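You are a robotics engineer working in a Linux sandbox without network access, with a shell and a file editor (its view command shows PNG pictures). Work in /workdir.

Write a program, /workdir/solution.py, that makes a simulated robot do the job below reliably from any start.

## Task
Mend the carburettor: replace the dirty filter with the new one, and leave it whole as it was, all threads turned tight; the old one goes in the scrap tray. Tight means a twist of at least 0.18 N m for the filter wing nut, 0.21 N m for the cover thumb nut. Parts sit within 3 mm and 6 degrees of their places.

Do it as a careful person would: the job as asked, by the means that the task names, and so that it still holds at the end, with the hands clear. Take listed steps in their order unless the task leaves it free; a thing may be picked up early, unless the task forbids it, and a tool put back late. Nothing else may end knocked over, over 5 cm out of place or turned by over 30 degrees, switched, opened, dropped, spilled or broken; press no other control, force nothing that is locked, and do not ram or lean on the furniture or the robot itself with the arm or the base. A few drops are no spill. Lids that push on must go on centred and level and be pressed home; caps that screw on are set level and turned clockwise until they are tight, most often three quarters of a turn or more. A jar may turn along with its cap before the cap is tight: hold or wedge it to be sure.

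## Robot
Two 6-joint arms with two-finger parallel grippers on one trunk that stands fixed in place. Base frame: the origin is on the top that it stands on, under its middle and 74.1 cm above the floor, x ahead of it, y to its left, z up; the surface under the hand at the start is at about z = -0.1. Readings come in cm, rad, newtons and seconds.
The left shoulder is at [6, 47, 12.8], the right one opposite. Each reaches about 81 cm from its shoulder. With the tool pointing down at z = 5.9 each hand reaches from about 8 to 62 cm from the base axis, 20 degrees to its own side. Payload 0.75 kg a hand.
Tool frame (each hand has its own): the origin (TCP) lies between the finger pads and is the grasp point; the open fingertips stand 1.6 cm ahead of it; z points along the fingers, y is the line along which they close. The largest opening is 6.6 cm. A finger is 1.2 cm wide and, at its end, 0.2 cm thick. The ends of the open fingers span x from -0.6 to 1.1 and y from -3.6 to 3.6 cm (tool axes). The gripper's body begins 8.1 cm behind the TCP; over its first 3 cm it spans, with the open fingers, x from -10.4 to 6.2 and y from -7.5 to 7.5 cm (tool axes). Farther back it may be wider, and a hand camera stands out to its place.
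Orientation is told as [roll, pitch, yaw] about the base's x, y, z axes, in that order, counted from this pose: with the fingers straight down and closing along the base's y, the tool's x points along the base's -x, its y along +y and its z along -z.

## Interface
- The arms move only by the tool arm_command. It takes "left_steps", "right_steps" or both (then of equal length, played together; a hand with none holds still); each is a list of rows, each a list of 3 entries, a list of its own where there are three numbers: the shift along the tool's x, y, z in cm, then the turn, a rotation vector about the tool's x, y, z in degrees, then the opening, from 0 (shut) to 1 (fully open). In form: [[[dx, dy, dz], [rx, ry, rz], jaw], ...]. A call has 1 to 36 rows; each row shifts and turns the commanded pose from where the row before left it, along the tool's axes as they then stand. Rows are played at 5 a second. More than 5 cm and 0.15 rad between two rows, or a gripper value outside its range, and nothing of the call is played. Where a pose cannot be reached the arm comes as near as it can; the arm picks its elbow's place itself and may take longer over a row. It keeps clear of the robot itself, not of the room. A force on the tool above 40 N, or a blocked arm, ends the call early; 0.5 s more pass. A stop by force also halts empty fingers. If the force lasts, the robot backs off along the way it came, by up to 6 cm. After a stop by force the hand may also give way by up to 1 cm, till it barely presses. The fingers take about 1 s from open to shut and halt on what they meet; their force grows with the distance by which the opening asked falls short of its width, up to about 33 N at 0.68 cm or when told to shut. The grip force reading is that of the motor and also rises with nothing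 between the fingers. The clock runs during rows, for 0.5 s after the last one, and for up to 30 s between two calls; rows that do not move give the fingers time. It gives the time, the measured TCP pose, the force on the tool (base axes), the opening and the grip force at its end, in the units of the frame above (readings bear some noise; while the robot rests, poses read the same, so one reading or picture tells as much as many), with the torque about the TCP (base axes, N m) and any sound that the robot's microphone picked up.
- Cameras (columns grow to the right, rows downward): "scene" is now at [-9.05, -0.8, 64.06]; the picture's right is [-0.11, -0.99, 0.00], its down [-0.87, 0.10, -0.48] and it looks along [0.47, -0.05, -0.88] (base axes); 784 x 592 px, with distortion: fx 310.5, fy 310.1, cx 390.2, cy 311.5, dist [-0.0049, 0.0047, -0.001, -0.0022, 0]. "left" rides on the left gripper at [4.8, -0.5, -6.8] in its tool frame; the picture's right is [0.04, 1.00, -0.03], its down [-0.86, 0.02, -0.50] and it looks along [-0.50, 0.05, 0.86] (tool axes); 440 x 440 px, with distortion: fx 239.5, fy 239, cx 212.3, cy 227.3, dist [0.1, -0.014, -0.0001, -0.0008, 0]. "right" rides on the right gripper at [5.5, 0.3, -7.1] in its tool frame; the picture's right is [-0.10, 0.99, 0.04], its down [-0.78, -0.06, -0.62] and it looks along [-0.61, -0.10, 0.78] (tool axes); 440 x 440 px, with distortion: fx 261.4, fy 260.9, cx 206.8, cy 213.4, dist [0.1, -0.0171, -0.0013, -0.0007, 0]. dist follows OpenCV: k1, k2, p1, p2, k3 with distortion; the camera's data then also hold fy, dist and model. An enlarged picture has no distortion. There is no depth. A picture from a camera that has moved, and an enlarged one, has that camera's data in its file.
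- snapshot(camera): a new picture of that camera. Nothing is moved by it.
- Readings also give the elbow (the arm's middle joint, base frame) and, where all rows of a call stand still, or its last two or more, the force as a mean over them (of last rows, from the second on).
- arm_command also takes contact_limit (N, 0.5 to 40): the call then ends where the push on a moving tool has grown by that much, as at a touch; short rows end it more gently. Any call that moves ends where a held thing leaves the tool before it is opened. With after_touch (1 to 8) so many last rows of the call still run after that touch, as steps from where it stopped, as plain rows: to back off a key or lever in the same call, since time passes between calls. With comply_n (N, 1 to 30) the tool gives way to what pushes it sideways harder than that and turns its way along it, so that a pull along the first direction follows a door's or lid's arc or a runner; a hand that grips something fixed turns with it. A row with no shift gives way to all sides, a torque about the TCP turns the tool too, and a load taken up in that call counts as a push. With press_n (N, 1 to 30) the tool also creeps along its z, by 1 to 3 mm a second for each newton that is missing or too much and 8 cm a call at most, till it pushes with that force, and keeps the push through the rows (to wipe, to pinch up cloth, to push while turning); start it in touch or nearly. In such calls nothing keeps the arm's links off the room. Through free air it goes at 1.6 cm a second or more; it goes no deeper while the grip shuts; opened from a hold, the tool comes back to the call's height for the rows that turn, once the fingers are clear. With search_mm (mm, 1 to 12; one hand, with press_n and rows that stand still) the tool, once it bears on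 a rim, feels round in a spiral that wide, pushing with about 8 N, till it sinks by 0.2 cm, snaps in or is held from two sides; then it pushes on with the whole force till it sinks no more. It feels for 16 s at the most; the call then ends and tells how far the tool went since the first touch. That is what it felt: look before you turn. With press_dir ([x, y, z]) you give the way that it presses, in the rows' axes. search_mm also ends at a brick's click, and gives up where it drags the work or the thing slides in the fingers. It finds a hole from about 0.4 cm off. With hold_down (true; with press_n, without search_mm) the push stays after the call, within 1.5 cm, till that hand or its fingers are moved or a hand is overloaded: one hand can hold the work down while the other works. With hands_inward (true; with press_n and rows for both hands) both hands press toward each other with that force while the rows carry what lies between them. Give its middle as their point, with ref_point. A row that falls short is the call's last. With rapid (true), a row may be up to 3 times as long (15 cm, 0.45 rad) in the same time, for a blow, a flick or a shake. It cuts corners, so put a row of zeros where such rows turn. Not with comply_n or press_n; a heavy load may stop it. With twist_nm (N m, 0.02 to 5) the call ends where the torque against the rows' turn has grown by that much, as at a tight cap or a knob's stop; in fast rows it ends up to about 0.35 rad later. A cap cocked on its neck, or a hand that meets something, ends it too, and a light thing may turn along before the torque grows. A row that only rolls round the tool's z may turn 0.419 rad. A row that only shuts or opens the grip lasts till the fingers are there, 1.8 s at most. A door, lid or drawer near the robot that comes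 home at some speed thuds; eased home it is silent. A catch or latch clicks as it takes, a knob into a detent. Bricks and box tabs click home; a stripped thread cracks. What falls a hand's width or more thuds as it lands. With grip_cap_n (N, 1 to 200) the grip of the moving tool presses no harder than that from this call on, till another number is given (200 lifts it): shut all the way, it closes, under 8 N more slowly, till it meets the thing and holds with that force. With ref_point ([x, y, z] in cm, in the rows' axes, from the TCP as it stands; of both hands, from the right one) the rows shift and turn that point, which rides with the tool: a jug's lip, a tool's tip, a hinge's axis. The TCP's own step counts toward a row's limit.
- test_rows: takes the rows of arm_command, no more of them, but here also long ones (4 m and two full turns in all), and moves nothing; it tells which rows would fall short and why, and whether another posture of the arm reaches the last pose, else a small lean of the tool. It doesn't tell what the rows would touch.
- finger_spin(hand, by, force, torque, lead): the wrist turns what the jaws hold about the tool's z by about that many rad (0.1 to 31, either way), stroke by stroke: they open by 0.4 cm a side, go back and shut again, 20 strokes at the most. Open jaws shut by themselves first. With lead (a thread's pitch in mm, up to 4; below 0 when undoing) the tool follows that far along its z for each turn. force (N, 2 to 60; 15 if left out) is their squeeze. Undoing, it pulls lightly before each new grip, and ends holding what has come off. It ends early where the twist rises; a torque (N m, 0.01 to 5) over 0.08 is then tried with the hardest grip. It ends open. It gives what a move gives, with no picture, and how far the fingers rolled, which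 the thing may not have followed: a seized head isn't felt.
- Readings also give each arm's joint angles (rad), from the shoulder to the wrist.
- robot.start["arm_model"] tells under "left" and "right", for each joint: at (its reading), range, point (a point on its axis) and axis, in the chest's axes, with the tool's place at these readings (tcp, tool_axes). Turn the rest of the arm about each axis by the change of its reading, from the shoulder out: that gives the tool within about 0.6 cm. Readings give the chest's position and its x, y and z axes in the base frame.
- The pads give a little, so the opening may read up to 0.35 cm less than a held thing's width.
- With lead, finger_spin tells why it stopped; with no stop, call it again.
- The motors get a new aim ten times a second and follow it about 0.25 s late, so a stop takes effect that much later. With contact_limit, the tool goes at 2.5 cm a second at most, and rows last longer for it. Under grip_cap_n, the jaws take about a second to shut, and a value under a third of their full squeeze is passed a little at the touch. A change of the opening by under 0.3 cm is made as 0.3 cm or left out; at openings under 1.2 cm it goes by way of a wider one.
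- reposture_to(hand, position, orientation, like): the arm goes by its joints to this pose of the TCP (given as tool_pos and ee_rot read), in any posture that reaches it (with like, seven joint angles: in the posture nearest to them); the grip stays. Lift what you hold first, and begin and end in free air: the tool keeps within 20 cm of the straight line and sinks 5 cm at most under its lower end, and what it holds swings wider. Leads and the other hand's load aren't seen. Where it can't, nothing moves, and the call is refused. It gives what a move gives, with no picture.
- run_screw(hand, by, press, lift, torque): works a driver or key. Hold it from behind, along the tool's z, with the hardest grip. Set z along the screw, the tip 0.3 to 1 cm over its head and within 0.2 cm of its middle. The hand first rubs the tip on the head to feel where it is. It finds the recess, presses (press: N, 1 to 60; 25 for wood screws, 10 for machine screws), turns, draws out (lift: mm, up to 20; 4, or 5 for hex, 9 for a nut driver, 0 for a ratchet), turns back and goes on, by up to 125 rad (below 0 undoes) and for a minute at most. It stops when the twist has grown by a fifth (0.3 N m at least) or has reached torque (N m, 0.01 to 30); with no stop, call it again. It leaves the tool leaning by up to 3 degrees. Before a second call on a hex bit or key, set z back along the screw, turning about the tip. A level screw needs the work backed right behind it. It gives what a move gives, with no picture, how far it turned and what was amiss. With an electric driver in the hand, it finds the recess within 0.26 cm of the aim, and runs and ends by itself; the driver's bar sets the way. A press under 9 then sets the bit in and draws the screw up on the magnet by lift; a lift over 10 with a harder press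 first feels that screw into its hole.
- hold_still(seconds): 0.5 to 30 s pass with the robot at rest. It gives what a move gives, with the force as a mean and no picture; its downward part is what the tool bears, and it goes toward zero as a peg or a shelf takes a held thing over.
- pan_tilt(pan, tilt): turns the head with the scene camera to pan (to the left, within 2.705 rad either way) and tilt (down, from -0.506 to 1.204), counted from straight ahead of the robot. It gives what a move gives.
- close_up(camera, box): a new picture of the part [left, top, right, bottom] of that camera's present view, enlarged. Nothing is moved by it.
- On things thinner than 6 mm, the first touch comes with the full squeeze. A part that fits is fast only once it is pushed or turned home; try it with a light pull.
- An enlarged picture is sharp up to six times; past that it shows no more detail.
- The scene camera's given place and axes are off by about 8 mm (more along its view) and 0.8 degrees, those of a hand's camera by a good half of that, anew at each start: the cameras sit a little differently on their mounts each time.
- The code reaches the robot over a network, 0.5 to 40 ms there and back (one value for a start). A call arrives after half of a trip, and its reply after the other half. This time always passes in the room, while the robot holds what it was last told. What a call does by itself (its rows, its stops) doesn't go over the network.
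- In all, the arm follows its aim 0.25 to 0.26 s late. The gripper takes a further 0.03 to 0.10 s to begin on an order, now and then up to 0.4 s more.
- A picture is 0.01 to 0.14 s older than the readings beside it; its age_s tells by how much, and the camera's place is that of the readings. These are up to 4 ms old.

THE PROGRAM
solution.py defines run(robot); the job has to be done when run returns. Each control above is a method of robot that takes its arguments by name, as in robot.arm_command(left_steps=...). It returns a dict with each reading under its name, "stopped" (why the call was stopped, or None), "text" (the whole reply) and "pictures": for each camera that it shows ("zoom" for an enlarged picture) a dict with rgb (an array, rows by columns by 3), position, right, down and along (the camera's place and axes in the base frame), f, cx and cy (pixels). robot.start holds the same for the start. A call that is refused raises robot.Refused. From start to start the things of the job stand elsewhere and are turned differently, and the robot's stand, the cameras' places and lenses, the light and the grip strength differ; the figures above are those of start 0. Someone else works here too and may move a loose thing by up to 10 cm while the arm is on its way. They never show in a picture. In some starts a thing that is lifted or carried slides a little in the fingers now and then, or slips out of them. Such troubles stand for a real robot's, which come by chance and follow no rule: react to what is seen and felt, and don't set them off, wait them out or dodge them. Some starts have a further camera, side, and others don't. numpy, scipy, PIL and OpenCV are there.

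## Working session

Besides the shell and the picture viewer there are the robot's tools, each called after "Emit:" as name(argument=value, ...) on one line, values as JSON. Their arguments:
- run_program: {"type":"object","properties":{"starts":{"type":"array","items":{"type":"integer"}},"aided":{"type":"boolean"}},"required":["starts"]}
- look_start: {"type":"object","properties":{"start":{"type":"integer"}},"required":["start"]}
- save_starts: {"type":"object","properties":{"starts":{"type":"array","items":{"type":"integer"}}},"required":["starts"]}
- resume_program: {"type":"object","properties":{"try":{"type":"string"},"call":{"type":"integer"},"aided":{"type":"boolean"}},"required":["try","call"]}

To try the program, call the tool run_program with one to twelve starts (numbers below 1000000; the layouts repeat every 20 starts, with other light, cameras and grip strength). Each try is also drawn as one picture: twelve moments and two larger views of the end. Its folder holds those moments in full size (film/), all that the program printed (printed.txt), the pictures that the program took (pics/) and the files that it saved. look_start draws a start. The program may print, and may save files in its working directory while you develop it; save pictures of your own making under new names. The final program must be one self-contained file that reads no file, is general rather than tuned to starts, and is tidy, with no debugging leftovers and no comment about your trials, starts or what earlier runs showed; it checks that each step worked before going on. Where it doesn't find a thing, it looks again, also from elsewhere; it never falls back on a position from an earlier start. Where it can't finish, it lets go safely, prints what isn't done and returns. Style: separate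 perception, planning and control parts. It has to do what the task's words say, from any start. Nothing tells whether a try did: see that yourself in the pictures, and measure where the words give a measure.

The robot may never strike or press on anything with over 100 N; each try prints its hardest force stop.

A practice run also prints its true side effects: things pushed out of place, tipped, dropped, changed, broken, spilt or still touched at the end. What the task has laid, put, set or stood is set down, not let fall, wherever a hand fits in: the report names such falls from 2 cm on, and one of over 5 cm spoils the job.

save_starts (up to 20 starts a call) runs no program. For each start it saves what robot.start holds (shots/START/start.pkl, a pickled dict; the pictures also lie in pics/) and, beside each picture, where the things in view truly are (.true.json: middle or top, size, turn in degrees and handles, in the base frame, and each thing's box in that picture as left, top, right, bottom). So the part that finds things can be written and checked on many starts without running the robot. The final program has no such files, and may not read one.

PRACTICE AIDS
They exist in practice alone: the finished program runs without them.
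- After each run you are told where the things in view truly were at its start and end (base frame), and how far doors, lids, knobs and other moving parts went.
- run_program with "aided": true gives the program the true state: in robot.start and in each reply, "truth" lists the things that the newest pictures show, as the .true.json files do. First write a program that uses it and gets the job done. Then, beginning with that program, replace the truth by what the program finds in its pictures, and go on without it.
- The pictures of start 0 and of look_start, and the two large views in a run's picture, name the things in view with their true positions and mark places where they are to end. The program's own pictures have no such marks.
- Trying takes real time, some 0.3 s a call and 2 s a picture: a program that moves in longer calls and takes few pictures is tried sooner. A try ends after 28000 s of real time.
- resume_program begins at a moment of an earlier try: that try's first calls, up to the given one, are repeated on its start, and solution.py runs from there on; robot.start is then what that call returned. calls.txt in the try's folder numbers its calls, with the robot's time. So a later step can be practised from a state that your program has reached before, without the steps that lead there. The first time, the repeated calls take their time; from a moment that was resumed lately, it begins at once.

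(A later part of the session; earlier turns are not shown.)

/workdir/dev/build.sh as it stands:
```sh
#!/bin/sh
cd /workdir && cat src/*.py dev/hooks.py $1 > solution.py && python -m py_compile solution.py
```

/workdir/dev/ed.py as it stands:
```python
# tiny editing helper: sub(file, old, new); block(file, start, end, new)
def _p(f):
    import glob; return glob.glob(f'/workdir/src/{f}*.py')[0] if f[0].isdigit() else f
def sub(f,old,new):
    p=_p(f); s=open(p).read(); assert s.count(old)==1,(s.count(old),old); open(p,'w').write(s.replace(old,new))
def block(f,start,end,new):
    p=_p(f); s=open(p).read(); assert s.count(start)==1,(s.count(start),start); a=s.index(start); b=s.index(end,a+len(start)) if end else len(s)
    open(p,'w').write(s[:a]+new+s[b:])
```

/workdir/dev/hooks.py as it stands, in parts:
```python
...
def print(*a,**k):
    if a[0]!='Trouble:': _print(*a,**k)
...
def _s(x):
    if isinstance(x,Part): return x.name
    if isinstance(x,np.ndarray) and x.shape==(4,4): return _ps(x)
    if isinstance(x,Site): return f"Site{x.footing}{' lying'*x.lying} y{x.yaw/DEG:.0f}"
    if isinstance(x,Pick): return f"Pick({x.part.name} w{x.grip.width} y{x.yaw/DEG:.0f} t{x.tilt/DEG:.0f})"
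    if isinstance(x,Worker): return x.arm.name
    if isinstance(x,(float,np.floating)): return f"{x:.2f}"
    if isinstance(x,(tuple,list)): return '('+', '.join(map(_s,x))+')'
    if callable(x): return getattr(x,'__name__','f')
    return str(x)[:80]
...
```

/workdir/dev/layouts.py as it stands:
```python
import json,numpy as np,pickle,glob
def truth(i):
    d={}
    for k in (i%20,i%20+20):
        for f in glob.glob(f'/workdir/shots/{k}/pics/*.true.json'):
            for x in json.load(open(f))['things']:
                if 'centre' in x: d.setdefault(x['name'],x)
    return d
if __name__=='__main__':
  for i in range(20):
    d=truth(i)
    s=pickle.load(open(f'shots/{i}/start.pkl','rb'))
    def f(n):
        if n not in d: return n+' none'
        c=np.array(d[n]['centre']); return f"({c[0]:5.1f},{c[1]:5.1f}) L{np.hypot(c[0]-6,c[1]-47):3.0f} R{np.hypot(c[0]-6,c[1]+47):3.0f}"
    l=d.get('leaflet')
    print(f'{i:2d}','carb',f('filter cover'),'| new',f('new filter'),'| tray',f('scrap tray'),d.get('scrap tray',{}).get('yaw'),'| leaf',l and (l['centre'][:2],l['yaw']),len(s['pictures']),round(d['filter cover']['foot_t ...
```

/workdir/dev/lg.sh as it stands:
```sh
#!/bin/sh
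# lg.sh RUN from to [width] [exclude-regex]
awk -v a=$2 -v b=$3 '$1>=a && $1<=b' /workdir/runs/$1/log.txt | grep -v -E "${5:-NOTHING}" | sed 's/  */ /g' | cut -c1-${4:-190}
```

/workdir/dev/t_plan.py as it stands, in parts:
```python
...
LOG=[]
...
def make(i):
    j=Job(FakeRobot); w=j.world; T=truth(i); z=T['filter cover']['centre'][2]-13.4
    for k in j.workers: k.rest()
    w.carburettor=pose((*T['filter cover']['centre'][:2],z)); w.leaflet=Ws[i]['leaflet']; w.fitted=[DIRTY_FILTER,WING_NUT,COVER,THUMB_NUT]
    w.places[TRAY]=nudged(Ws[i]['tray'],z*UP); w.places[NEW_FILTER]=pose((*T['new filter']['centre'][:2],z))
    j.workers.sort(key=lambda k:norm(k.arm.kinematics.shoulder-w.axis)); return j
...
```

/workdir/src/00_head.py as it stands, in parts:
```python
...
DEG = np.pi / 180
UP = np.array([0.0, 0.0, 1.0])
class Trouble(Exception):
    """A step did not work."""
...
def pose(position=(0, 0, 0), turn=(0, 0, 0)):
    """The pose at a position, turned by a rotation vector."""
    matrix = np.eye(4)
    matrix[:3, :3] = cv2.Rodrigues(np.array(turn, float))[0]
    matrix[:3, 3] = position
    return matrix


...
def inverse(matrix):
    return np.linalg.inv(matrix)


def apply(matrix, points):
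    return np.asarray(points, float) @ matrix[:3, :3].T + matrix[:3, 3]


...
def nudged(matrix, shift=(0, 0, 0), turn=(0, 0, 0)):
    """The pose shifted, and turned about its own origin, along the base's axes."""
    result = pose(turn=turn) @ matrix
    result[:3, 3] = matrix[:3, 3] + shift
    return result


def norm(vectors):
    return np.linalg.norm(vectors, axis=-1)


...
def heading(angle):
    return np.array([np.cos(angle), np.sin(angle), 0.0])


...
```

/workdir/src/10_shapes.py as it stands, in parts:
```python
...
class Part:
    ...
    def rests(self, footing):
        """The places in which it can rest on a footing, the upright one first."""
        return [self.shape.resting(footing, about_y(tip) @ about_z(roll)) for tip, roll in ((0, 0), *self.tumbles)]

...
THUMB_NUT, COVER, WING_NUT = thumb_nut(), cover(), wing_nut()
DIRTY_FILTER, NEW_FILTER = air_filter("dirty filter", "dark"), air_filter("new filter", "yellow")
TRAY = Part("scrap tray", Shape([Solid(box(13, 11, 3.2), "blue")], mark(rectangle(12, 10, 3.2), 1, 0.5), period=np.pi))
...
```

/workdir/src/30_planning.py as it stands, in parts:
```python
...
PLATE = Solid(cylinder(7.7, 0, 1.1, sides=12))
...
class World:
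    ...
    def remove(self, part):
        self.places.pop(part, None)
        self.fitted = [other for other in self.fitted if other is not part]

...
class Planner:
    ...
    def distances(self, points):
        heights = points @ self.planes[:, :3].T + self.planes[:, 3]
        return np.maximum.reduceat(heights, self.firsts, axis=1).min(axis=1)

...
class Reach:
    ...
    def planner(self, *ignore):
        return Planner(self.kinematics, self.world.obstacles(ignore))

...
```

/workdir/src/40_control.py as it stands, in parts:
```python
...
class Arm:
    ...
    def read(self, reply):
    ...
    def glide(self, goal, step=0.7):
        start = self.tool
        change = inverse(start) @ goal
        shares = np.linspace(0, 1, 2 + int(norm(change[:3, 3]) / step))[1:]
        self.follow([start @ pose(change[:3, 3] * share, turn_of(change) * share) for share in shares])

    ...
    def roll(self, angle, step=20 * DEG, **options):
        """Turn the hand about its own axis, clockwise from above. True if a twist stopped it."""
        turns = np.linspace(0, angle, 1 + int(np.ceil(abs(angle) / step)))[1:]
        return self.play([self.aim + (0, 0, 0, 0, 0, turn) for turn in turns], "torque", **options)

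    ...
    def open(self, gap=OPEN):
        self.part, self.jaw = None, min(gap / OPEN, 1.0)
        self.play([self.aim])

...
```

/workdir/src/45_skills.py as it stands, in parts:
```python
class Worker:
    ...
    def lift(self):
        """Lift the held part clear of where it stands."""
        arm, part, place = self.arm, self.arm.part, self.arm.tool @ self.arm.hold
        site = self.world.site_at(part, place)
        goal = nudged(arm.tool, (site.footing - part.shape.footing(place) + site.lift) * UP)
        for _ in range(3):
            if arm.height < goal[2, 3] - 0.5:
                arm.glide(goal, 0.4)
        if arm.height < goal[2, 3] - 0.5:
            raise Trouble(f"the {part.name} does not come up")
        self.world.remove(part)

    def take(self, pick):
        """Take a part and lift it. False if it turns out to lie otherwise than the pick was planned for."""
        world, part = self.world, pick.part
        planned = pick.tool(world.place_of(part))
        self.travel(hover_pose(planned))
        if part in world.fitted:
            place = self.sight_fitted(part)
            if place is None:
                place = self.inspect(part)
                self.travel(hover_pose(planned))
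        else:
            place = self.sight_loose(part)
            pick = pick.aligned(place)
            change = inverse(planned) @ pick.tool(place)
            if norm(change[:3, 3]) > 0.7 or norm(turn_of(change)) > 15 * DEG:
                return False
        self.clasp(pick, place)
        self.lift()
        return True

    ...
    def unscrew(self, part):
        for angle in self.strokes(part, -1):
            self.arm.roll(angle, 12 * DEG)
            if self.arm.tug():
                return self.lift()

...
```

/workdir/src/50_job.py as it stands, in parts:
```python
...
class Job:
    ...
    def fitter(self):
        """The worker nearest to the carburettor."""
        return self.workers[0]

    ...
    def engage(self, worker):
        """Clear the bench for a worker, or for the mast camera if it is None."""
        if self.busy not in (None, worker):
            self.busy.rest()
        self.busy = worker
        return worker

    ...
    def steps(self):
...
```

```bash
cd /workdir && cat > dev/t_dist.py <<'EOF'
__name__='x'; exec(open('/workdir/dev/t_plan.py').read())
import collections
rng=np.random.default_rng(int(sys.argv[2])); mode=sys.argv[1]; C=collections.Counter(); t0=time.time()
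while time.time()-t0<float(sys.argv[3]):
    i=rng.integers(20); j=make(i); w=j.world; S=j.steps()[4:]
    k=rng.integers(3 if mode=='move' else 4,8); part=[TRAY,NEW_FILTER,WING_NUT,COVER,THUMB_NUT][k-3]
    for n,s in S[:k]: s()
    f0=w.places[part][:3,3]; ri=0
    for _ in range(100):
        f=f0+rng.uniform(4,10)*heading(rng.uniform(0,7))
        if mode=='drop': f=f0+(w.axis-f0)*rng.random()+rng.uniform(0,8)*heading(rng.uniform(0,7))
        if j.fitter.reach.planner(part,PLATE).distances(f[None]+.5*UP)[0]>part.shape.size/2+1: break
    if mode=='drop': ri=rng.integers(len(part.rests(f)))
    w.places[part]=pose(f,rng.uniform(0,7)*UP*(part is not TRAY))@pose(-f)@(part.rests(f)[ri] if mode=='drop' else nudged(w.places[part],f-f0))
    j.engage(None); LOG.clear(); t=time.process_time()
    try:
        for n,s in S[k:]: s()
        C[part.name,int(ri),'ok']+=1
    except Trouble as e:
        C[part.name,int(ri),'FAIL']+=1
        print(i,part.name,ri,f[:2],'axis',round(norm(f-w.axis),1),'easel',round(apply(inverse(w.leaflet),f)[0],1),*LOG[:6],e,f'{time.process_time()-t:.0f}s',flush=True)
print(sorted(C.items()))
EOF
(timeout 500 python dev/t_dist.py move 1 200 > /tmp/a.txt 2>&1 &  timeout 500 python dev/t_dist.py drop 1 200 > /tmp/b.txt 2>&1; wait); tail -25 /tmp/a.txt; tail -40 /tmp/b.txt
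```

```text
14 wing nut 0 [7.09 5.56] axis 13.4 easel -25.4 the wing nut is out of reach 0s
[(('cover', 0, 'ok'), 26), (('new filter', 0, 'ok'), 38), (('scrap tray', 0, 'ok'), 35), (('thumb nut', 0, 'ok'), 36), (('wing nut', 0, 'FAIL'), 1), (('wing nut', 0, 'ok'), 29)]
2 wing nut 1 [12.93 13.94] axis 8.7 easel -26.3 the wing nut is out of reach 0s
5 thumb nut 1 [24.53 18.13] axis 9.8 easel -24.5 the thumb nut is out of reach 0s
7 cover 1 [29.99 30.8 ] axis 18.6 easel -16.3 the cover is out of reach 0s
1 cover 1 [ 6.99 21.04] axis 22.5 easel -32.5 the cover is out of reach 0s
13 wing nut 3 [13.52 11.1 ] axis 9.2 easel -25.6 the wing nut is out of reach 0s
7 wing nut 3 [10.95 14.92] axis 18.4 easel -35.7 r:win*45 no clear way for the arm 2s
17 wing nut 2 [22.83 11.35] axis 9.6 easel -7.1 the wing nut is out of reach 0s
16 wing nut 1 [17.26 15.92] axis 12.9 easel -29.3 no clear way for the arm 2s
9 cover 1 [12.46 15.64] axis 12.7 easel -31.4 the cover is out of reach 0s
3 cover 1 [32.68 25.06] axis 12.2 easel -10.0 the cover is out of reach 0s
14 new filter 1 [23.95 20.09] axis 9.6 easel -10.1 the new filter is out of reach 0s
1 wing nut 3 [33.61 22.01] axis 11.0 easel -6.2 the wing nut is out of reach 0s
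12 cover 1 [21.48 26.65] axis 23.6 easel -6.6 the cover is out of reach 0s
9 wing nut 2 [25.41 20.35] axis 8.4 easel -19.1 the wing nut is out of reach 0s
4 wing nut 3 [21.69 12.28] axis 11.0 easel -26.1 the wing nut is out of reach 0s
5 cover 1 [ 4.2  23.37] axis 28.1 easel -44.4 the cover is out of reach 0s
9 wing nut 2 [28.65 19.34] axis 8.4 easel -15.8 the wing nut is out of reach 0s
[(('cover', 0, 'ok'), 16), (('cover', 1, 'FAIL'), 6), (('cover', 1, 'ok'), 7), (('new filter', 0, 'ok'), 15), (('new filter', 1, 'FAIL'), 1), (('new filter', 1, 'ok'), 21), (('thumb nut', 0, 'ok'), 17), (('thumb nut', 1, 'FAIL'), 1), (('thumb nut', 1, 'ok'), 13), (('thumb nut', 2, 'ok'), 10), (('wing nut', 0, 'ok'), 8), (('wing nut', 1, 'FAIL'), 2), (('wing nut', 1, 'ok'), 4), (('wing nut', 2, 'FAIL'), 3), (('wing nut', 2, 'ok'), 3), (('wing nut', 3, 'FAIL'), 4), (('wing nut', 3, 'ok'), 4)]
```

```bash
cd /workdir && sh dev/build.sh
```

```text
(no output)
```

Emit:
run_program(starts=[126,117], aided=true)

```text
start 126: the program ran to its end; ended at 1217 s after 790 calls; force stops 0; side effects: none; picture: runs/032_start126/film.png
truly, at the start (base frame, cm): new filter middle [32.5, -6.6, 2.4], turned -30.0 degrees; filter cover middle [22.9, 12.1, 12.9], turned -89.0 degrees; cover thumb nut middle [22.9, 12.1, 18.3], turned -89.0 degrees; scrap tray top [18.4, -17.0, -0.1], turned -94.0 degrees; scrap tray middle [18.4, -17.0, 1.1], turned -94.0 degrees; leaflet middle [49.9, 3.2, 12.8], turned -85.0 degrees
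truly, at the end (base frame, cm): new filter middle [22.9, 12.0, 11.2], turned -30.0 degrees; filter cover middle [22.9, 12.0, 12.9], turned -89.0 degrees; cover thumb nut middle [22.9, 12.1, 18.3], turned 153.0 degrees; dirty filter middle [18.6, -17.1, 2.8], turned -58.0 degrees; scrap tray middle [18.5, -17.1, 1.1], turned -94.0 degrees
Done.
peak 23 cpu 24

start 117: the program ran to its end; ended at 1341 s after 841 calls; force stops 0; side effects: none; picture: runs/032_start117/film.png
truly, at the start (base frame, cm): new filter middle [35.5, -17.2, 2.8], turned 143.0 degrees; filter cover middle [21.4, 1.9, 13.3], turned -92.0 degrees; cover thumb nut middle [21.4, 1.9, 18.8], turned -29.0 degrees; scrap tray top [13.5, -28.6, 0.3], turned -104.0 degrees; scrap tray middle [13.5, -28.6, 1.5], turned -104.0 degrees
truly, at the end (base frame, cm): new filter middle [21.3, 2.0, 11.6], turned 123.0 degrees; filter cover middle [21.3, 1.9, 13.3], turned -88.0 degrees; cover thumb nut middle [21.4, 1.9, 18.7], turned 10.0 degrees; dirty filter middle [13.3, -28.6, 3.2], turned -128.0 degrees; scrap tray top [13.5, -28.6, 0.3], turned -104.0 degrees; scrap tray middle [13.5, -28.6, 1.5], turned -104.0 degrees; leaflet middle [39.9, 10.0, 13.1], turned -97.0 degrees
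Done.
peak 22 cpu 36 ['118:the thumb nut slipped from the fingers', '273:the wing nut slipped from the fingers', '296:stopped in row 7 (left hand): the arm was blocked (hand on somethi', '404:the new filter does not come up']
```

```bash
cd /workdir && sh dev/lg.sh 032_start117 106 128 170; echo ...; sh dev/lg.sh 032_start117 262 310 170; echo ...;  sh dev/lg.sh 032_start117 392 412 170
```

```text
 107 238 . tug (2) False | l [0.1 -0.01 19.46] y88 t 0.7 F [-3.5 6.9 -1.3] M 0.06 gap 2.86 foot [0.05 -0.05 18.4]
 110 244 . roll (1) False | l [0.15 -0.16 19.49] y-231 t 0.3 F [4.3 -7.8 3.6] M 0.09 gap 5.28
 113 246 . settle (2) | l [-0.02 -0.01 19.39] y-231 t 0.1 F [-0.9 1.9 -3.9] M 0.03 gap 5.28
 114 247 . shut (1) | l [0.06 -0.01 19.4] y-231 t -0.1 F [0.7 -0.1 -0.1] M 0.06 gap 2.93 <T thumb [21.4, 1.9, 19.1] y158 t0>
 115 253 . roll (1) False | l [0.08 -0.09 19.62] y88 t -0.1 F [1.2 -2.4 -0.4] M -0.07 gap 2.88 foot [0.04 -0.05 18.63] <T thumb [21.4, 1.9, 19.3] y114 t0>
 116 254 . tug (1) True | l [0.07 -0.12 20.54] y88 t -0.3 F [-3.2 10.1 -3.9] M -0.05 gap 2.88 foot [0.03 -0.08 19.55] <T thumb [21.4, 1.9, 20.3] y115 t1>
 116 254 park
 116 254 set_down Site[15. 24. 0.12] y-69
 118 268 STOP stopped in row 24 (left hand): the held thing left the tool; the commanded pose is now the measured one <T thumb [17.3, 16.8, 22.2] y12 t0>
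 118 268 SOUND heard: thud
 118 268 !! travel Dropped the thumb nut slipped from the fingers
 118 268 back_off
 121 272 review {Part(name='scrap tray', shape=<<run_path>.Shape object at 0x7f76bf7d95b0>, tumb
 122 273 . anchor (1) | l [-6.39 22.46 18.15] y-68 t 0.1 F [-0.9 0.7 -4.5] M 0.07 gap 6.60
 124 278 locate[0.7s] #124 TRAY 0.71 d [-0.1 -0.32 -0.03] [13.99 -29.56 0.08] yaw 76 lean [0.36 -0.18]
 125 278 locate[0.1s] #125 NEW_FILTER 0.72 d [-0.08 -0.04 0.01] [35.85 -17.87 0.14] yaw -1 lean [-0.35 0.]
 125 278 take_off thumb nut
 126 278 locate[0.6s] #126 THUMB_NUT 0.70 d [1.41 -1.94 0.01] [16.46 21.96 0.13] yaw 36 lean [0.15 0.56]
 126 278 take_off cover
 126 278 fetch cover Site[21.43 1.46 8.92] y0 (left)
 126 278 take Pick(cover w3.9 y-71 t10)
...
 263 465 . tug (2) False | l [0.03 -0.17 16.16] y88 t -0.1 F [-1.1 1.8 0.2] M -0.01 gap 1.39 foot [0.08 -0.17 15.35]
 266 469 . roll (1) False | l [0.02 -0.13 16.19] y-91 t -0.0 F [-1.4 5. -1.8] M 0.05 gap 5.28
 269 471 . settle (2) | l [0.01 0. 16.19] y-92 t -0.2 F [0.3 1.2 -3.1] M 0.04 gap 5.28
 270 473 . shut (1) | l [0.06 0.01 16.44] y-92 t -0.2 F [-1.6 3.4 -1.] M 0.07 gap 1.39
 271 476 . roll (1) False | l [0.03 -0.18 16.5] y88 t -0.3 F [2. -3.3 0.2] M -0.05 gap 1.39 foot [0.09 -0.17 15.41]
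 272 477 . tug (1) True | l [0.03 -0.31 17.47] y88 t -0.7 F [-0.4 5. -3.3] M -0.01 gap 1.39 foot [0.09 -0.3 16.39]
 273 480 STOP stopped in row 8 (left hand): the held thing left the tool; the commanded pose is now the measured one
 273 480 !! unscrew Dropped the wing nut slipped from the fingers
 273 480 back_off
 276 484 review {Part(name='scrap tray', shape=<<run_path>.Shape object at 0x7f76bf7d95b0>, tumb
 277 485 . anchor (1) | l [0.12 -0.36 25.56] y88 t -0.8 F [-3.6 11.8 -6.9] M 0.01 gap 6.60
 280 494 locate[0.7s] #280 TRAY 0.74 d [-0.11 -0.36 -0.05] [13.98 -29.6 0.07] yaw 77 lean [0.38 -0.21]
 281 494 locate[0.1s] #281 NEW_FILTER 0.74 d [-0.07 -0.04 0.01] [35.85 -17.87 0.13] yaw -1 lean [-0.35 0.01]
 282 494 locate[0.5s] #282 THUMB_NUT 0.76 d [-0.01 0. 0.] [16.45 21.96 0.14] yaw 41 lean [0.1 0.57]
 283 494 locate[0.1s] #283 COVER 0.88 d [-0.28 -0.52 -0.02] [5.68 14.39 0.1] yaw -16 lean [-0.09 0.14]
 283 494 take_off wing nut
 286 505 locate[0.3s] #286 WING_NUT 0.55 d [0.02 -0.03 0.71] [21.45 1.43 15.43] yaw 64 lean [-0.01 0.02]
 286 505 unscrew wing nut
 288 506 locate[0.3s] #288 WING_NUT 0.54 d [0.02 -0.03 0.75] [21.45 1.43 15.47] yaw 64 lean [-0.02 0.02]
 289 507 . roll (1) False | l [0.01 -0.08 20.31] y-93 t 0.1 F [3.3 -9.8 1.7] M 0.02 gap 6.60
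 294 512 . settle (4) | l [0. -0. 16.13] y-93 t -0.1 F [-1.1 1.4 -2.] M 0.08 gap 6.60
 295 514 . shut (1) | l [0.04 -0.11 16.29] y-93 t 0.2 F [0. -0.2 0.3] M 0.05 gap 1.39
 296 515 STOP stopped in row 7 (left hand): the arm was blocked (hand on something outside); the commanded pose is now the measured one
 296 515 !! roll Trouble stopped in row 7 (left hand): the arm was blocked (hand on something outside); the commanded pose is now the measured one
 296 515 back_off
 299 519 review {Part(name='scrap tray', shape=<<run_path>.Shape object at 0x7f76bf7d95b0>, tumb
 300 520 . anchor (1) | l [0.24 -0.21 21.26] y-57 t 0.5 F [-2.8 9.8 -4.4] M -0.10 gap 6.60
 303 529 locate[0.7s] #303 TRAY 0.74 d [-0.1 -0.36 -0.05] [13.99 -29.6 0.07] yaw 77 lean [0.38 -0.21]
 304 529 locate[0.1s] #304 NEW_FILTER 0.72 d [-0.07 -0.04 0.01] [35.85 -17.87 0.13] yaw -1 lean [-0.35 0.01]
 305 529 locate[0.5s] #305 THUMB_NUT 0.75 d [-0.01 0. 0.] [16.45 21.96 0.14] yaw 41 lean [0.1 0.57]
 306 529 locate[0.1s] #306 COVER 0.88 d [-0.28 -0.52 -0.02] [5.68 14.39 0.1] yaw -16 lean [-0.09 0.14]
 306 529 take_off wing nut
 306 529 unscrew wing nut
 309 540 locate[0.3s] #309 WING_NUT 0.56 d [0.04 -0.05 0.8] [21.47 1.41 15.53] yaw 90 lean [0. 0.01]
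 310 541 . roll (1) False | l [-0.06 -0.08 20.24] y-68 t -0.3 F [2.2 -7.5 1.4] M -0.04 gap 6.60
...
 394 678 take Pick(new filter w5.5 y-87 t10)
 397 692 locate[0.0s] #397 NEW_FILTER 0.90 d [-0.5 0.44 0.04] [8.27 -11.35 0.16] yaw -33 lean [0.07 0.03]
 400 695 . settle (2) | l [-13.11 -12.79 4.44] y-87 t 9.6 F [-1.1 9.2 -2.1] M 0.01 gap 6.60
 401 697 . shut (1) | l [-13.12 -12.98 4.59] y-87 t 10.1 F [0. 4.1 0.] M 0.00 gap 5.46
 404 700 !! take Trouble the new filter does not come up
 404 700 back_off
 405 703 review {Part(name='scrap tray', shape=<<run_path>.Shape object at 0x7f76bf7d95b0>, tumb
 408 717 locate[0.6s] #408 TRAY 0.74 d [-0.21 -0.32 -0.03] [13.97 -29.61 0.09] yaw 77 lean [0.37 -0.21]
 409 717 locate[0.5s] #409 THUMB_NUT 0.75 d [-0.01 0. 0.] [16.45 21.96 0.14] yaw 41 lean [0.1 0.57]
 410 717 locate[0.1s] #410 COVER 0.88 d [-0.28 -0.52 -0.03] [5.68 14.39 0.1] yaw -16 lean [-0.09 0.14]
 411 717 locate[1.6s] #411 WING_NUT 0.75 d [-0.66 -0.24 -0.01] [23.33 26.71 0.12] yaw 170 lean [-0. -0.01]
 412 717 locate[0.1s] #412 DIRTY_FILTER 0.86 d [-0.48 -0.13 0.] [13.56 -29.43 0.63] yaw -49 lean [0.13 0.16]
 412 717 put_on new filter
 412 717 fetch new filter Site[21.43 1.46 8.92] y0 (left)
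 412 717 park
 412 717 set_down Site[9. -12. 0.12] y-87
```

View /workdir/runs/032_start117/film.png

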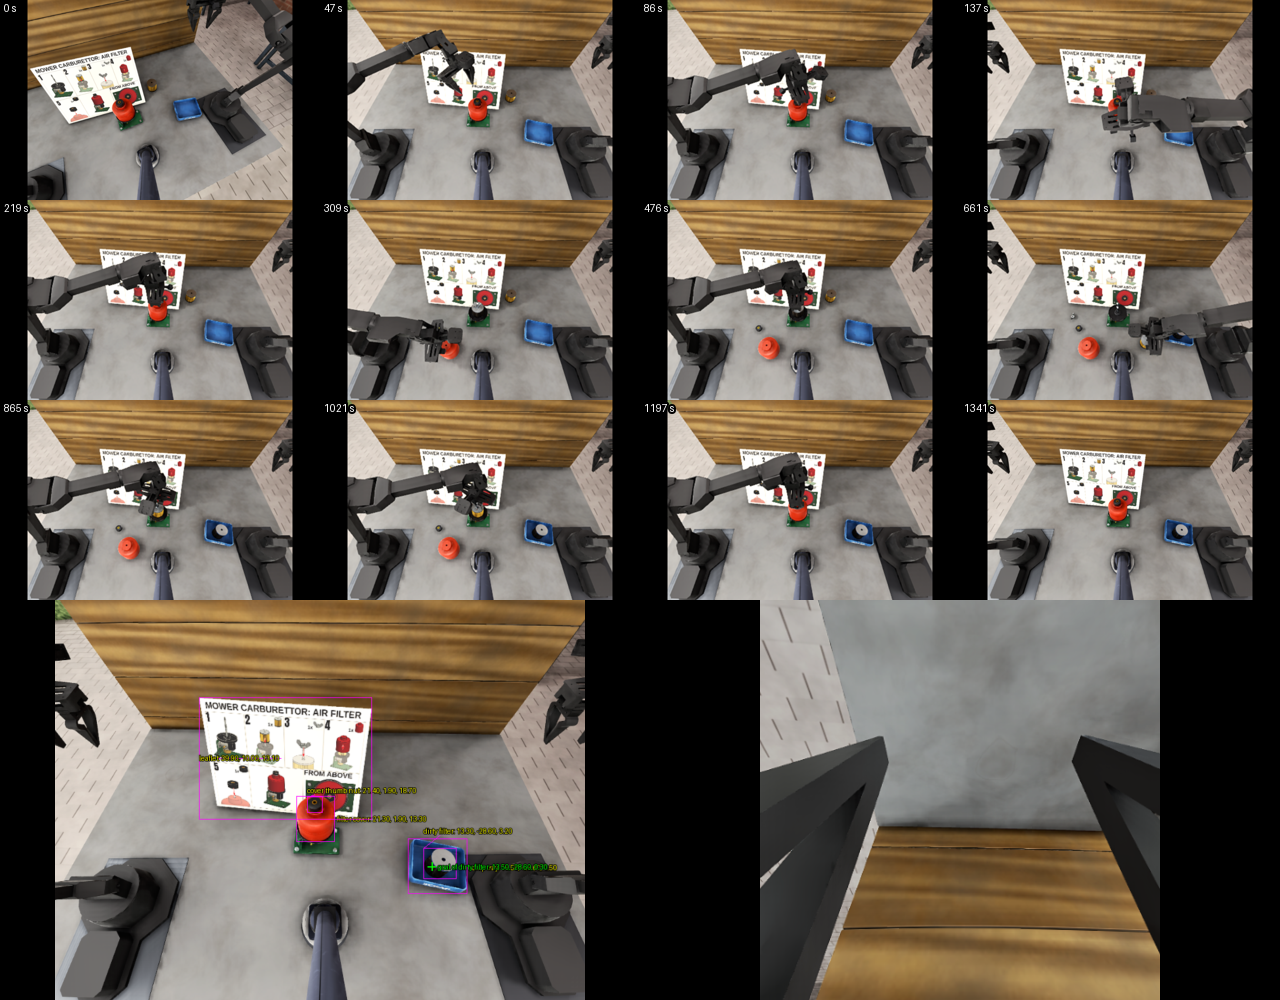

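```bash
cd /workdir && cat dev/plays.py; python dev/plays.py 032_start117 294 299;  sh dev/lg.sh 032_start117 310 325 170; python dev/plays.py 032_start117 400 406; sed -n '296,297p' runs/032_start117/calls.txt | cut -c1-300
```

```text
exec(open('/workdir/dev/off.py').read())
P=pickle.load(open(glob.glob(f'/workdir/runs/{sys.argv[1]}/plays.pkl')[0],'rb'))
a,b=map(int,sys.argv[2:4]); last=None
np.set_printoptions(precision=1)
for c,n,aim,q,F,M,gap,known,tool,T,mom in P:
    if a<=c<=b and last: print(c,'daim',(aim-last[0])*1e3,'dq',(q-last[1])*1e3,'lead',(aim-q-Arm.sag(q))*1e3,'F',F,'p',np.round(apply(tool,(0,0,PADS)),2).tolist(),gap)
    last=aim,q
294 daim [ -0.5   1.1 -16.3  -0.8   3.8   0. ] dq [ 0.   0.3 -2.1 -1.2  4.5 -0.4] lead [ 1.1 -2.9 -7.8 -0.3  2.9  5.2] F [-1.1  1.4 -2. ] p [21.43, 1.46, 16.26] 6.6
295 daim [0. 0. 0. 0. 0. 0.] dq [ 0.6 -0.  -5.2 -1.3 -0.4 -0.2] lead [ 0.5 -2.9 -2.6  1.1  3.3  5.4] F [ 0.  -0.2  0.3] p [21.47, 1.35, 16.41] 1.39
296 daim [    0.      0.      0.      0.      0.  -3178.7] dq [  -4.1   -0.3   -0.2   12.6   -4.7 -646. ] lead [    4.6    -2.6    -2.4   -11.5     8.  -2527.3] F [ 1.2 -5.4  4.8] p [21.57, 1.27, 16.43] 1.45
297 daim [  -4.6    2.6    2.4   11.5   -8.  2527.3] dq [ 0.1 -0.  -0.  -0.1 -0.   1.6] lead [-0.1  0.   0.   0.1  0.  -1.6] F [ 0.9 -5.2  4.3] p [21.57, 1.27, 16.44] 1.43
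298 daim [0. 0. 0. 0. 0. 0.] dq [-0.4  0.1 -0.   1.6 -0.1  5.8] lead [ 0.3 -0.   0.1 -1.6  0.1 -7.4] F [ 1.  -2.6  1.2] p [21.59, 1.27, 16.43] 6.6
299 daim [  -4.3   27.9 -204.     1.1  179.5    9.7] dq [   0.7   25.  -204.5    2.1  184.2   11. ] lead [-4.7  3.   0.4 -2.6 -4.5 -8.6] F [-3.4 10.7 -4.5] p [21.67, 1.25, 21.33] 6.6
 310 541 . roll (1) False | l [-0.06 -0.08 20.24] y-68 t -0.3 F [2.2 -7.5 1.4] M -0.04 gap 6.60
 318 548 . settle (7) | l [-0.01 0.04 16.17] y-67 t -0.5 F [-0.7 3.2 -3.8] M 0.07 gap 6.60
 319 550 . shut (1) | l [0.02 0.01 16.31] y-67 t -0.3 F [-0.5 0.4 0.1] M 0.07 gap 1.39
 320 553 . roll (1) False | l [0.03 -0.15 16.49] y88 t -0.1 F [-1.2 0.5 -0.8] M -0.08 gap 1.39 foot [0.05 -0.15 15.58]
 321 554 . tug (1) True | l [0.11 -0.15 17.11] y89 t -0.0 F [-1.3 3.7 -3.] M 0.04 gap 1.39 foot [0.13 -0.14 16.21]
 322 556 park
 322 556 set_down Site[24. 27. 0.12] y12
 324 563 locate[0.0s] #324 WING_NUT 0.71 d [0.08 0.09 -0.05] [23.95 27.17 3.05] yaw 169 lean [-0.13 -0.01] HOLD [-0.1 0.05 1.85] yaw 23 lean [0.7 0.07] v
400 daim [  1.3  -1.3 -26.2   0.   10.1   0. ] dq [  0.1   0.8 -13.   -0.1  10.5  -0.2] lead [-3.   2.3 -3.6 -3.4 -3.5  0.3] F [-1.1  9.2 -2.1] p [8.32, -11.33, 4.56] 6.6
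401 daim [0. 0. 0. 0. 0. 0.] dq [-0.2 -0.1 -4.1 -0.1 -4.3 -0.2] lead [-2.8  2.3  0.4 -3.3  0.8  0.5] F [0.  4.1 0. ] p [8.31, -11.52, 4.71] 5.46
402 daim [  0.  -29.9 -78.3   1.8  87.   -0.1] dq [  0.7  -6.9 -71.2  -1.9  88.2  -0.2] lead [ -3.5 -20.6  -6.6   0.4  -0.4   0.6] F [-0.7  0.2 -3.8] p [8.31, -11.47, 7.18] 5.46
403 daim [-2.2  0.   9.5  3.  -3.   1.1] dq [ 0.1 -0.1 -0.4  4.1 -0.7  0.5] lead [ -5.8 -20.4   3.3  -0.6  -2.7   1.2] F [ 0.9 -7.1 -2. ] p [8.4, -11.49, 7.2] 5.46
404 daim [ 0.   0.   7.5 -3.   0.  -1.6] dq [-0.1 -0.2  1.9  0.4  2.1 -0.5] lead [ -5.7 -20.2   8.9  -4.   -4.8   0.1] F [ 0.4 -7.7 -2.6] p [8.4, -11.41, 7.15] 5.46
405 daim [   0.7    4.9 -107.5    2.5  101.8    1.1] dq [   0.4    3.3 -111.8   -1.7  107.2    2.1] lead [ -5.4 -18.6  13.3   0.2 -10.2  -1. ] F [ 0.9  4.8 -3. ] p [8.39, -11.58, 10.32] 5.46
406 daim [ 690.2 -510.5  196.9   -1.5  405.4   11.7] dq [ 683.7 -516.6  193.7   -2.7  403.2   13.2] lead [  1.2 -18.2  15.8   1.4  -8.1  -2.4] F [ 1.6 -3.1  0.4] p [34.67, 14.53, 29.77] 5.46
296 515.2 s arm_command
297 515.9 s arm_command
```

```bash
cd /workdir && cat > /tmp/e6.py <<'EOF'
exec(open('/workdir/dev/ed.py').read())
block('45','''        for _ in range(3):
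            if arm.height < goal''','    def take(','''        for extra in (0, 0.5, 1.0):
            if arm.height < goal[2, 3] - 0.5:
                arm.glide(nudged(goal, extra * UP), 0.4)
        if arm.height < goal[2, 3] - 0.5:
            raise Trouble(f"the {part.name} does not come up")
        self.world.remove(part)

''')
sub('45','self.arm.roll(angle, 12 * DEG)','self.arm.roll(angle, 12 * DEG, twist_nm=0.8)')
sub('dev/hooks.py',"    if callable(x): return getattr","    if isinstance(x,dict): return ''\n    if callable(x): return getattr")
EOF
python /tmp/e6.py && sh dev/build.sh; sh dev/lg.sh 032_start126 0 900 150 | grep -E "take |Pick|wind_up|park|set_down|feel_in|lower|is_seated" | head -60
```

```text
 42 107 . lower (10) True | l [0.04 -0.04 20.37] y-65 t 0.5 F [0. -1.2 12.5] M 0.03 gap 0.00
 152 295 park <T thumb [22.9, 11.9, 20.3] y-13 t1>
 152 295 set_down Site[18. 27. -0.58] y-19
 163 312 . lower (8) True | l [-4.58 15.41 1.17] y-19 t -0.5 F [-2.8 4.2 16.4] M 0.03 gap 2.88 foot [-4.65 15.44 0.02] <T thumb [18.1, 27.4, 0.3] y-12
 166 316 take Pick(cover w3.9 y-65 t0)
 171 330 park <T cover [22.9, 12.0, 23.9] y-89 t0>
 171 330 set_down Site[6. 21. -0.58] y-90
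 181 342 . lower (8) True | l [-16.51 9.29 8.36] y-90 t -0.3 F [0.1 4.1 15.5] M -0.02 gap 3.89 foot [-16.53 9.32 0.07] <T cover [6.2, 21.2, 4.1] y-114
 345 547 park <T wing [22.8, 12.0, 20.2] y72 t1>
 345 547 set_down Site[27. 33. -0.58] y-34
 356 562 . lower (8) True | l [4.49 21.35 0.97] y-34 t -1.1 F [-1.6 -0.3 15.8] M -0.07 gap 1.37 foot [4.43 21.33 0.18] <T wing [27.1, 33.4, 0.3] y-56 
 359 567 take Pick(dirty filter w5.5 y-65 t30)
 368 590 set_down Site[17.81 -17.37 -0.35] y-39
 384 602 . lower (14) True | l [-4.73 -29.05 4.79] y-39 t 30.7 F [-0.6 -9.9 9.8] M 0.03 gap 5.44 foot [-4.74 -29.22 0.32] <T dirty [18.6, -17.1, 2.8] 
 391 620 take Pick(new filter w5.5 y-64 t10)
 453 685 . lower (52) True | l [0.02 -0.02 12.8] y-65 t 9.6 F [-0.4 -1.7 10.3] M -0.04 gap 5.51 foot [0.04 -0.12 8.81] <T new f [22.9, 12.0, 11.2] y-3
 457 689 is_seated new filter
 459 690 take Pick(wing nut w1.42 y-79 t0)
 498 736 . lower (25) True | l [0.03 0. 16.23] y-265 t -1.3 F [-0.7 1.6 10.5] M 0.11 gap 1.37 foot [0.05 -0.08 15.43] <T wing [22.9, 12.1, 15.7] y118 
 618 947 . wind_up (4) 0.53 | l [0.01 0.08 15.48] y-96 t -0.3 F [0.2 -1.2 0.6] M 0.53 gap 1.40 foot [0.02 0.05 14.61] <T wing [22.9, 12.1, 14.9] y112 
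 621 952 is_seated wing nut
 624 956 take Pick(cover w3.9 y-90 t0)
 669 1001 . lower (32) True | l [0.06 0.03 17.37] y-65 t 0.5 F [0. -0.5 13.7] M -0.15 gap 3.89 foot [0.09 -0.07 8.86] <T cover [22.9, 12.0, 12.9] y-89
 673 1005 is_seated cover <T cover [22.9, 12.0, 12.9] y-89 t0>
 675 1006 take Pick(thumb nut w2.95 y-19 t0)
 712 1050 . lower (27) True | l [0.02 -0.04 19.55] y-265 t 0.1 F [2.4 -5.4 10.] M -0.01 gap 2.88 foot [0.05 -0.06 18.62] <T thumb [22.8, 12.1, 18.9] y
 783 1202 . wind_up (4) 0.50 | l [0.03 0.09 19.09] y-95 t -0.4 F [0.2 -2.4 -1.] M 0.50 gap 2.84 foot [0.05 0.12 18.07] <T thumb [22.9, 12.1, 18.3] y15
 786 1206 is_seated thumb nut
```

Emit:
run_program(starts=[140,141,142,143,144,145,148,149,150,152], aided=true)

```text
start 140: the program ran to its end; ended at 1186 s after 767 calls; force stops 0; side effects: none; picture: runs/033_start140/film.png
truly, at the start (base frame, cm): new filter middle [17.5, 2.0, 2.8], turned 49.0 degrees; filter cover middle [30.7, 7.7, 13.3], turned -93.0 degrees; cover thumb nut middle [30.7, 7.7, 18.8], turned 178.0 degrees; scrap tray top [23.3, -22.6, 0.3], turned -91.0 degrees; leaflet middle [47.5, 7.2, 13.2], turned -96.0 degrees; scrap tray middle [23.3, -22.6, 1.5], turned -91.0 degrees
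truly, at the end (base frame, cm): new filter middle [30.6, 7.7, 11.6], turned 66.0 degrees; filter cover middle [30.7, 7.6, 13.3], turned -94.0 degrees; cover thumb nut middle [30.7, 7.7, 18.7], turned 109.0 degrees; dirty filter middle [23.4, -22.6, 3.2], turned -107.0 degrees; scrap tray top [23.4, -22.5, 0.3], turned -91.0 degrees; scrap tray middle [23.4, -22.5, 1.5], turned -91.0 degrees
Done.
peak 22 cpu 26

start 141: the program ran to its end; ended at 1202 s after 760 calls; force stops 0; side effects: none; picture: runs/033_start141/film.png
truly, at the start (base frame, cm): new filter middle [32.0, -2.8, 2.4], turned 103.0 degrees; filter cover middle [27.9, 12.6, 12.9], turned -83.0 degrees; cover thumb nut middle [27.9, 12.6, 18.5], turned 136.0 degrees; scrap tray top [25.8, -15.4, -0.1], turned -65.0 degrees; leaflet middle [49.1, 25.4, 12.8], turned -79.0 degrees; scrap tray middle [25.8, -15.4, 1.1], turned -65.0 degrees
truly, at the end (base frame, cm): new filter middle [28.0, 12.7, 11.2], turned 167.0 degrees; filter cover middle [28.0, 12.6, 12.9], turned -83.0 degrees; cover thumb nut middle [27.9, 12.6, 18.3], turned 34.0 degrees; dirty filter middle [25.8, -15.5, 2.8], turned -118.0 degrees; scrap tray top [25.8, -15.5, -0.1], turned -65.0 degrees; leaflet middle [49.1, 25.4, 12.8], turned -79.0 degrees; scrap tray middle [25.8, -15.5, 1.1], turned -65.0 degrees
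Done.
peak 22 cpu 32 ['331:the scrap tray is not where it was']

start 142: the program ran to its end; ended at 1372 s after 704 calls; force stops 0; side effects: none; picture: runs/033_start142/film.png
truly, at the start (base frame, cm): new filter middle [29.7, -1.9, 2.3], turned -44.0 degrees; filter cover middle [18.1, 6.9, 12.9], turned -86.0 degrees; cover thumb nut middle [18.1, 6.9, 18.3], turned -86.0 degrees; scrap tray top [21.4, -15.1, -0.2], turned 180.0 degrees; scrap tray middle [21.4, -15.1, 1.0], turned 180.0 degrees; leaflet middle [48.8, 12.1, 12.7], turned -90.0 degrees
truly, at the end (base frame, cm): filter cover middle [18.0, 6.8, 12.8], turned -50.0 degrees; cover thumb nut middle [18.1, 6.9, 18.2], turned 118.0 degrees; dirty filter middle [21.8, -16.5, 2.7], turned -89.0 degrees; scrap tray top [21.4, -15.3, -0.2], turned 180.0 degrees
Done.
peak 21 cpu 83 ['227:the scrap tray is not where it was', '239:the scrap tray is not where it was', '263:the scrap tray is not where it was', '291:the scrap tray is not where it was']

start 143: the program ran to its end; ended at 1191 s after 730 calls; force stops 0; side effects: none; picture: runs/033_start143/film.png
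truly, at the start (base frame, cm): new filter middle [20.4, 6.4, 2.2], turned 52.0 degrees; filter cover middle [30.2, 13.1, 12.7], turned -85.0 degrees; cover thumb nut middle [30.2, 13.1, 18.1], turned -85.0 degrees; scrap tray top [32.5, -11.8, -0.3], turned -171.0 degrees; leaflet middle [53.0, 1.7, 12.6], turned -88.0 degrees
truly, at the end (base frame, cm): new filter middle [30.3, 13.1, 11.0], turned 70.0 degrees; filter cover middle [30.3, 13.1, 12.7], turned -84.0 degrees; cover thumb nut middle [30.2, 13.1, 18.1], turned 174.0 degrees; dirty filter middle [32.6, -12.0, 2.6], turned -75.0 degrees; scrap tray top [32.5, -11.9, -0.3], turned -171.0 degrees
Done.
peak 22 cpu 31 ['340:the new filter is not where it was']

start 144: the program ran to its end; ended at 1227 s after 775 calls; force stops 0; side effects: none; picture: runs/033_start144/film.png
truly, at the start (base frame, cm): new filter middle [33.1, -1.1, 2.2], turned -160.0 degrees; filter cover middle [32.7, 11.5, 12.7], turned -87.0 degrees; cover thumb nut middle [32.7, 11.5, 18.1], turned 28.0 degrees; scrap tray top [25.2, -19.3, -0.3], turned -85.0 degrees; leaflet middle [56.1, 19.6, 12.6], turned -78.0 degrees; scrap tray middle [25.2, -19.3, 0.9], turned -85.0 degrees
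truly, at the end (base frame, cm): new filter middle [32.7, 11.4, 11.0], turned 88.0 degrees; filter cover middle [32.7, 11.4, 12.7], turned -92.0 degrees; cover thumb nut middle [32.7, 11.5, 18.1], turned -49.0 degrees; dirty filter middle [25.3, -19.9, 2.6], turned -108.0 degrees; scrap tray top [25.2, -19.4, -0.3], turned -85.0 degrees; scrap tray middle [25.2, -19.4, 0.9], turned -85.0 degrees; leaflet middle [56.1, 19.6, 12.6], turned -78.0 degrees
Done.
peak 21 cpu 24

start 145: the program ran to its end; ended at 1137 s after 728 calls; force stops 0; side effects: none; picture: runs/033_start145/film.png
truly, at the start (base frame, cm): new filter middle [30.7, -8.7, 2.6], turned 88.0 degrees; filter cover middle [28.4, 9.1, 13.1], turned -89.0 degrees; cover thumb nut middle [28.4, 9.1, 18.7], turned 148.0 degrees; scrap tray top [20.7, -21.4, 0.1], turned -95.0 degrees; scrap tray middle [20.7, -21.4, 1.3], turned -95.0 degrees; leaflet middle [60.2, 0.6, 13.0], turned -86.0 degrees
truly, at the end (base frame, cm): filter cover middle [28.5, 9.0, 13.1], turned -89.0 degrees; cover thumb nut middle [28.4, 9.1, 18.5], turned 124.0 degrees; dirty filter middle [20.6, -21.1, 3.0], turned -117.0 degrees; scrap tray middle [20.8, -21.3, 1.3], turned -96.0 degrees
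Done.
peak 21 cpu 25

start 148: the program ran to its end; ended at 1376 s after 899 calls; force stops 0; side effects: none; picture: runs/033_start148/film.png
truly, at the start (base frame, cm): new filter middle [37.3, -25.4, 2.6], turned -153.0 degrees; filter cover middle [29.7, -1.1, 13.1], turned -96.0 degrees; cover thumb nut middle [29.7, -1.1, 18.6], turned -146.0 degrees; scrap tray top [18.4, -30.8, 0.1], turned -106.0 degrees; scrap tray middle [18.4, -30.8, 1.3], turned -106.0 degrees
truly, at the end (base frame, cm): new filter middle [29.7, -1.0, 11.4], turned -127.0 degrees; filter cover middle [29.7, -1.0, 13.1], turned -97.0 degrees; cover thumb nut middle [29.7, -1.1, 18.5], turned 157.0 degrees; dirty filter middle [18.4, -30.8, 3.0], turned -146.0 degrees; scrap tray top [18.4, -30.7, 0.1], turned -106.0 degrees; scrap tray middle [18.4, -30.7, 1.3], turned -106.0 degrees
Done.
peak 20 cpu 51 ['208:the fingers missed the wing nut', '516:the wing nut slipped from the fingers', '687:the fingers missed the wing nut']

start 149: the program ran to its end; ended at 1160 s after 728 calls; force stops 0; side effects: none; picture: runs/033_start149/film.png
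truly, at the start (base frame, cm): new filter middle [30.1, -7.2, 2.7], turned 85.0 degrees; filter cover middle [24.6, 12.0, 13.2], turned -93.0 degrees; cover thumb nut middle [24.6, 12.0, 18.7], turned -10.0 degrees; scrap tray top [15.8, -19.3, 0.2], turned -102.0 degrees; leaflet middle [53.6, 8.5, 13.1], turned -96.0 degrees; scrap tray middle [15.8, -19.3, 1.4], turned -102.0 degrees
truly, at the end (base frame, cm): new filter middle [24.6, 12.1, 11.5], turned 90.0 degrees; filter cover middle [24.6, 12.0, 13.2], turned -93.0 degrees; cover thumb nut middle [24.6, 12.0, 18.6], turned -145.0 degrees; dirty filter middle [15.8, -19.4, 3.1], turned -92.0 degrees; scrap tray top [15.8, -19.5, 0.2], turned -102.0 degrees; scrap tray middle [15.8, -19.5, 1.4], turned -102.0 degrees
Done.
peak 23 cpu 27

start 150: the program ran to its end; ended at 1287 s after 814 calls; force stops 0; side effects: none; picture: runs/033_start150/film.png
truly, at the start (base frame, cm): new filter middle [31.0, 4.5, 2.1], turned 163.0 degrees; filter cover middle [20.6, 7.1, 12.6], turned -92.0 degrees; cover thumb nut middle [20.6, 7.1, 18.2], turned 145.0 degrees; scrap tray top [14.9, -8.4, -0.4], turned 109.0 degrees; leaflet middle [49.0, -1.1, 12.5], turned -83.0 degrees
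truly, at the end (base frame, cm): new filter middle [20.7, 7.1, 10.9], turned 177.0 degrees; filter cover middle [20.7, 7.1, 12.6], turned -92.0 degrees; cover thumb nut middle [20.6, 7.1, 18.0], turned 119.0 degrees; dirty filter middle [14.9, -8.5, 2.5], turned -142.0 degrees
Done.
peak 22 cpu 30 ['398:the fingers missed the new filter']

start 152: the program ran to its end; ended at 1041 s after 667 calls; force stops 0; side effects: none; picture: runs/033_start152/film.png
truly, at the start (base frame, cm): new filter middle [3.0, 13.8, 2.3], turned -144.0 degrees; filter cover middle [11.5, 5.3, 12.8], turned -90.0 degrees; cover thumb nut middle [11.5, 5.3, 18.3], turned 54.0 degrees; scrap tray top [3.7, -25.0, -0.2], turned -90.0 degrees; leaflet middle [37.9, 4.6, 12.6], turned -90.0 degrees; scrap tray middle [3.7, -25.0, 1.0], turned -90.0 degrees
truly, at the end (base frame, cm): new filter middle [11.4, 5.3, 11.1], turned -173.0 degrees; filter cover middle [25.6, 27.8, 3.7], turned 9.0 degrees; filter wing nut middle [11.5, 5.3, 14.8], turned -89.0 degrees; cover thumb nut middle [8.8, 24.3, 0.2], turned 46.0 degrees; dirty filter middle [3.6, -25.2, 2.7], turned -36.0 degrees
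Not done: fit the cover; fit the thumb nut
peak 22 cpu 35 ['157:the cover slipped from the fingers', '658:the cover is out of reach', '667:the cover is out of reach', '667:the cover is out of reach', '667:the cover is out of reach', '667:the cover is out of reach', '667:the cover is out of reach', '667:the cover is out of reach', '667:the cover is out of reach']
```

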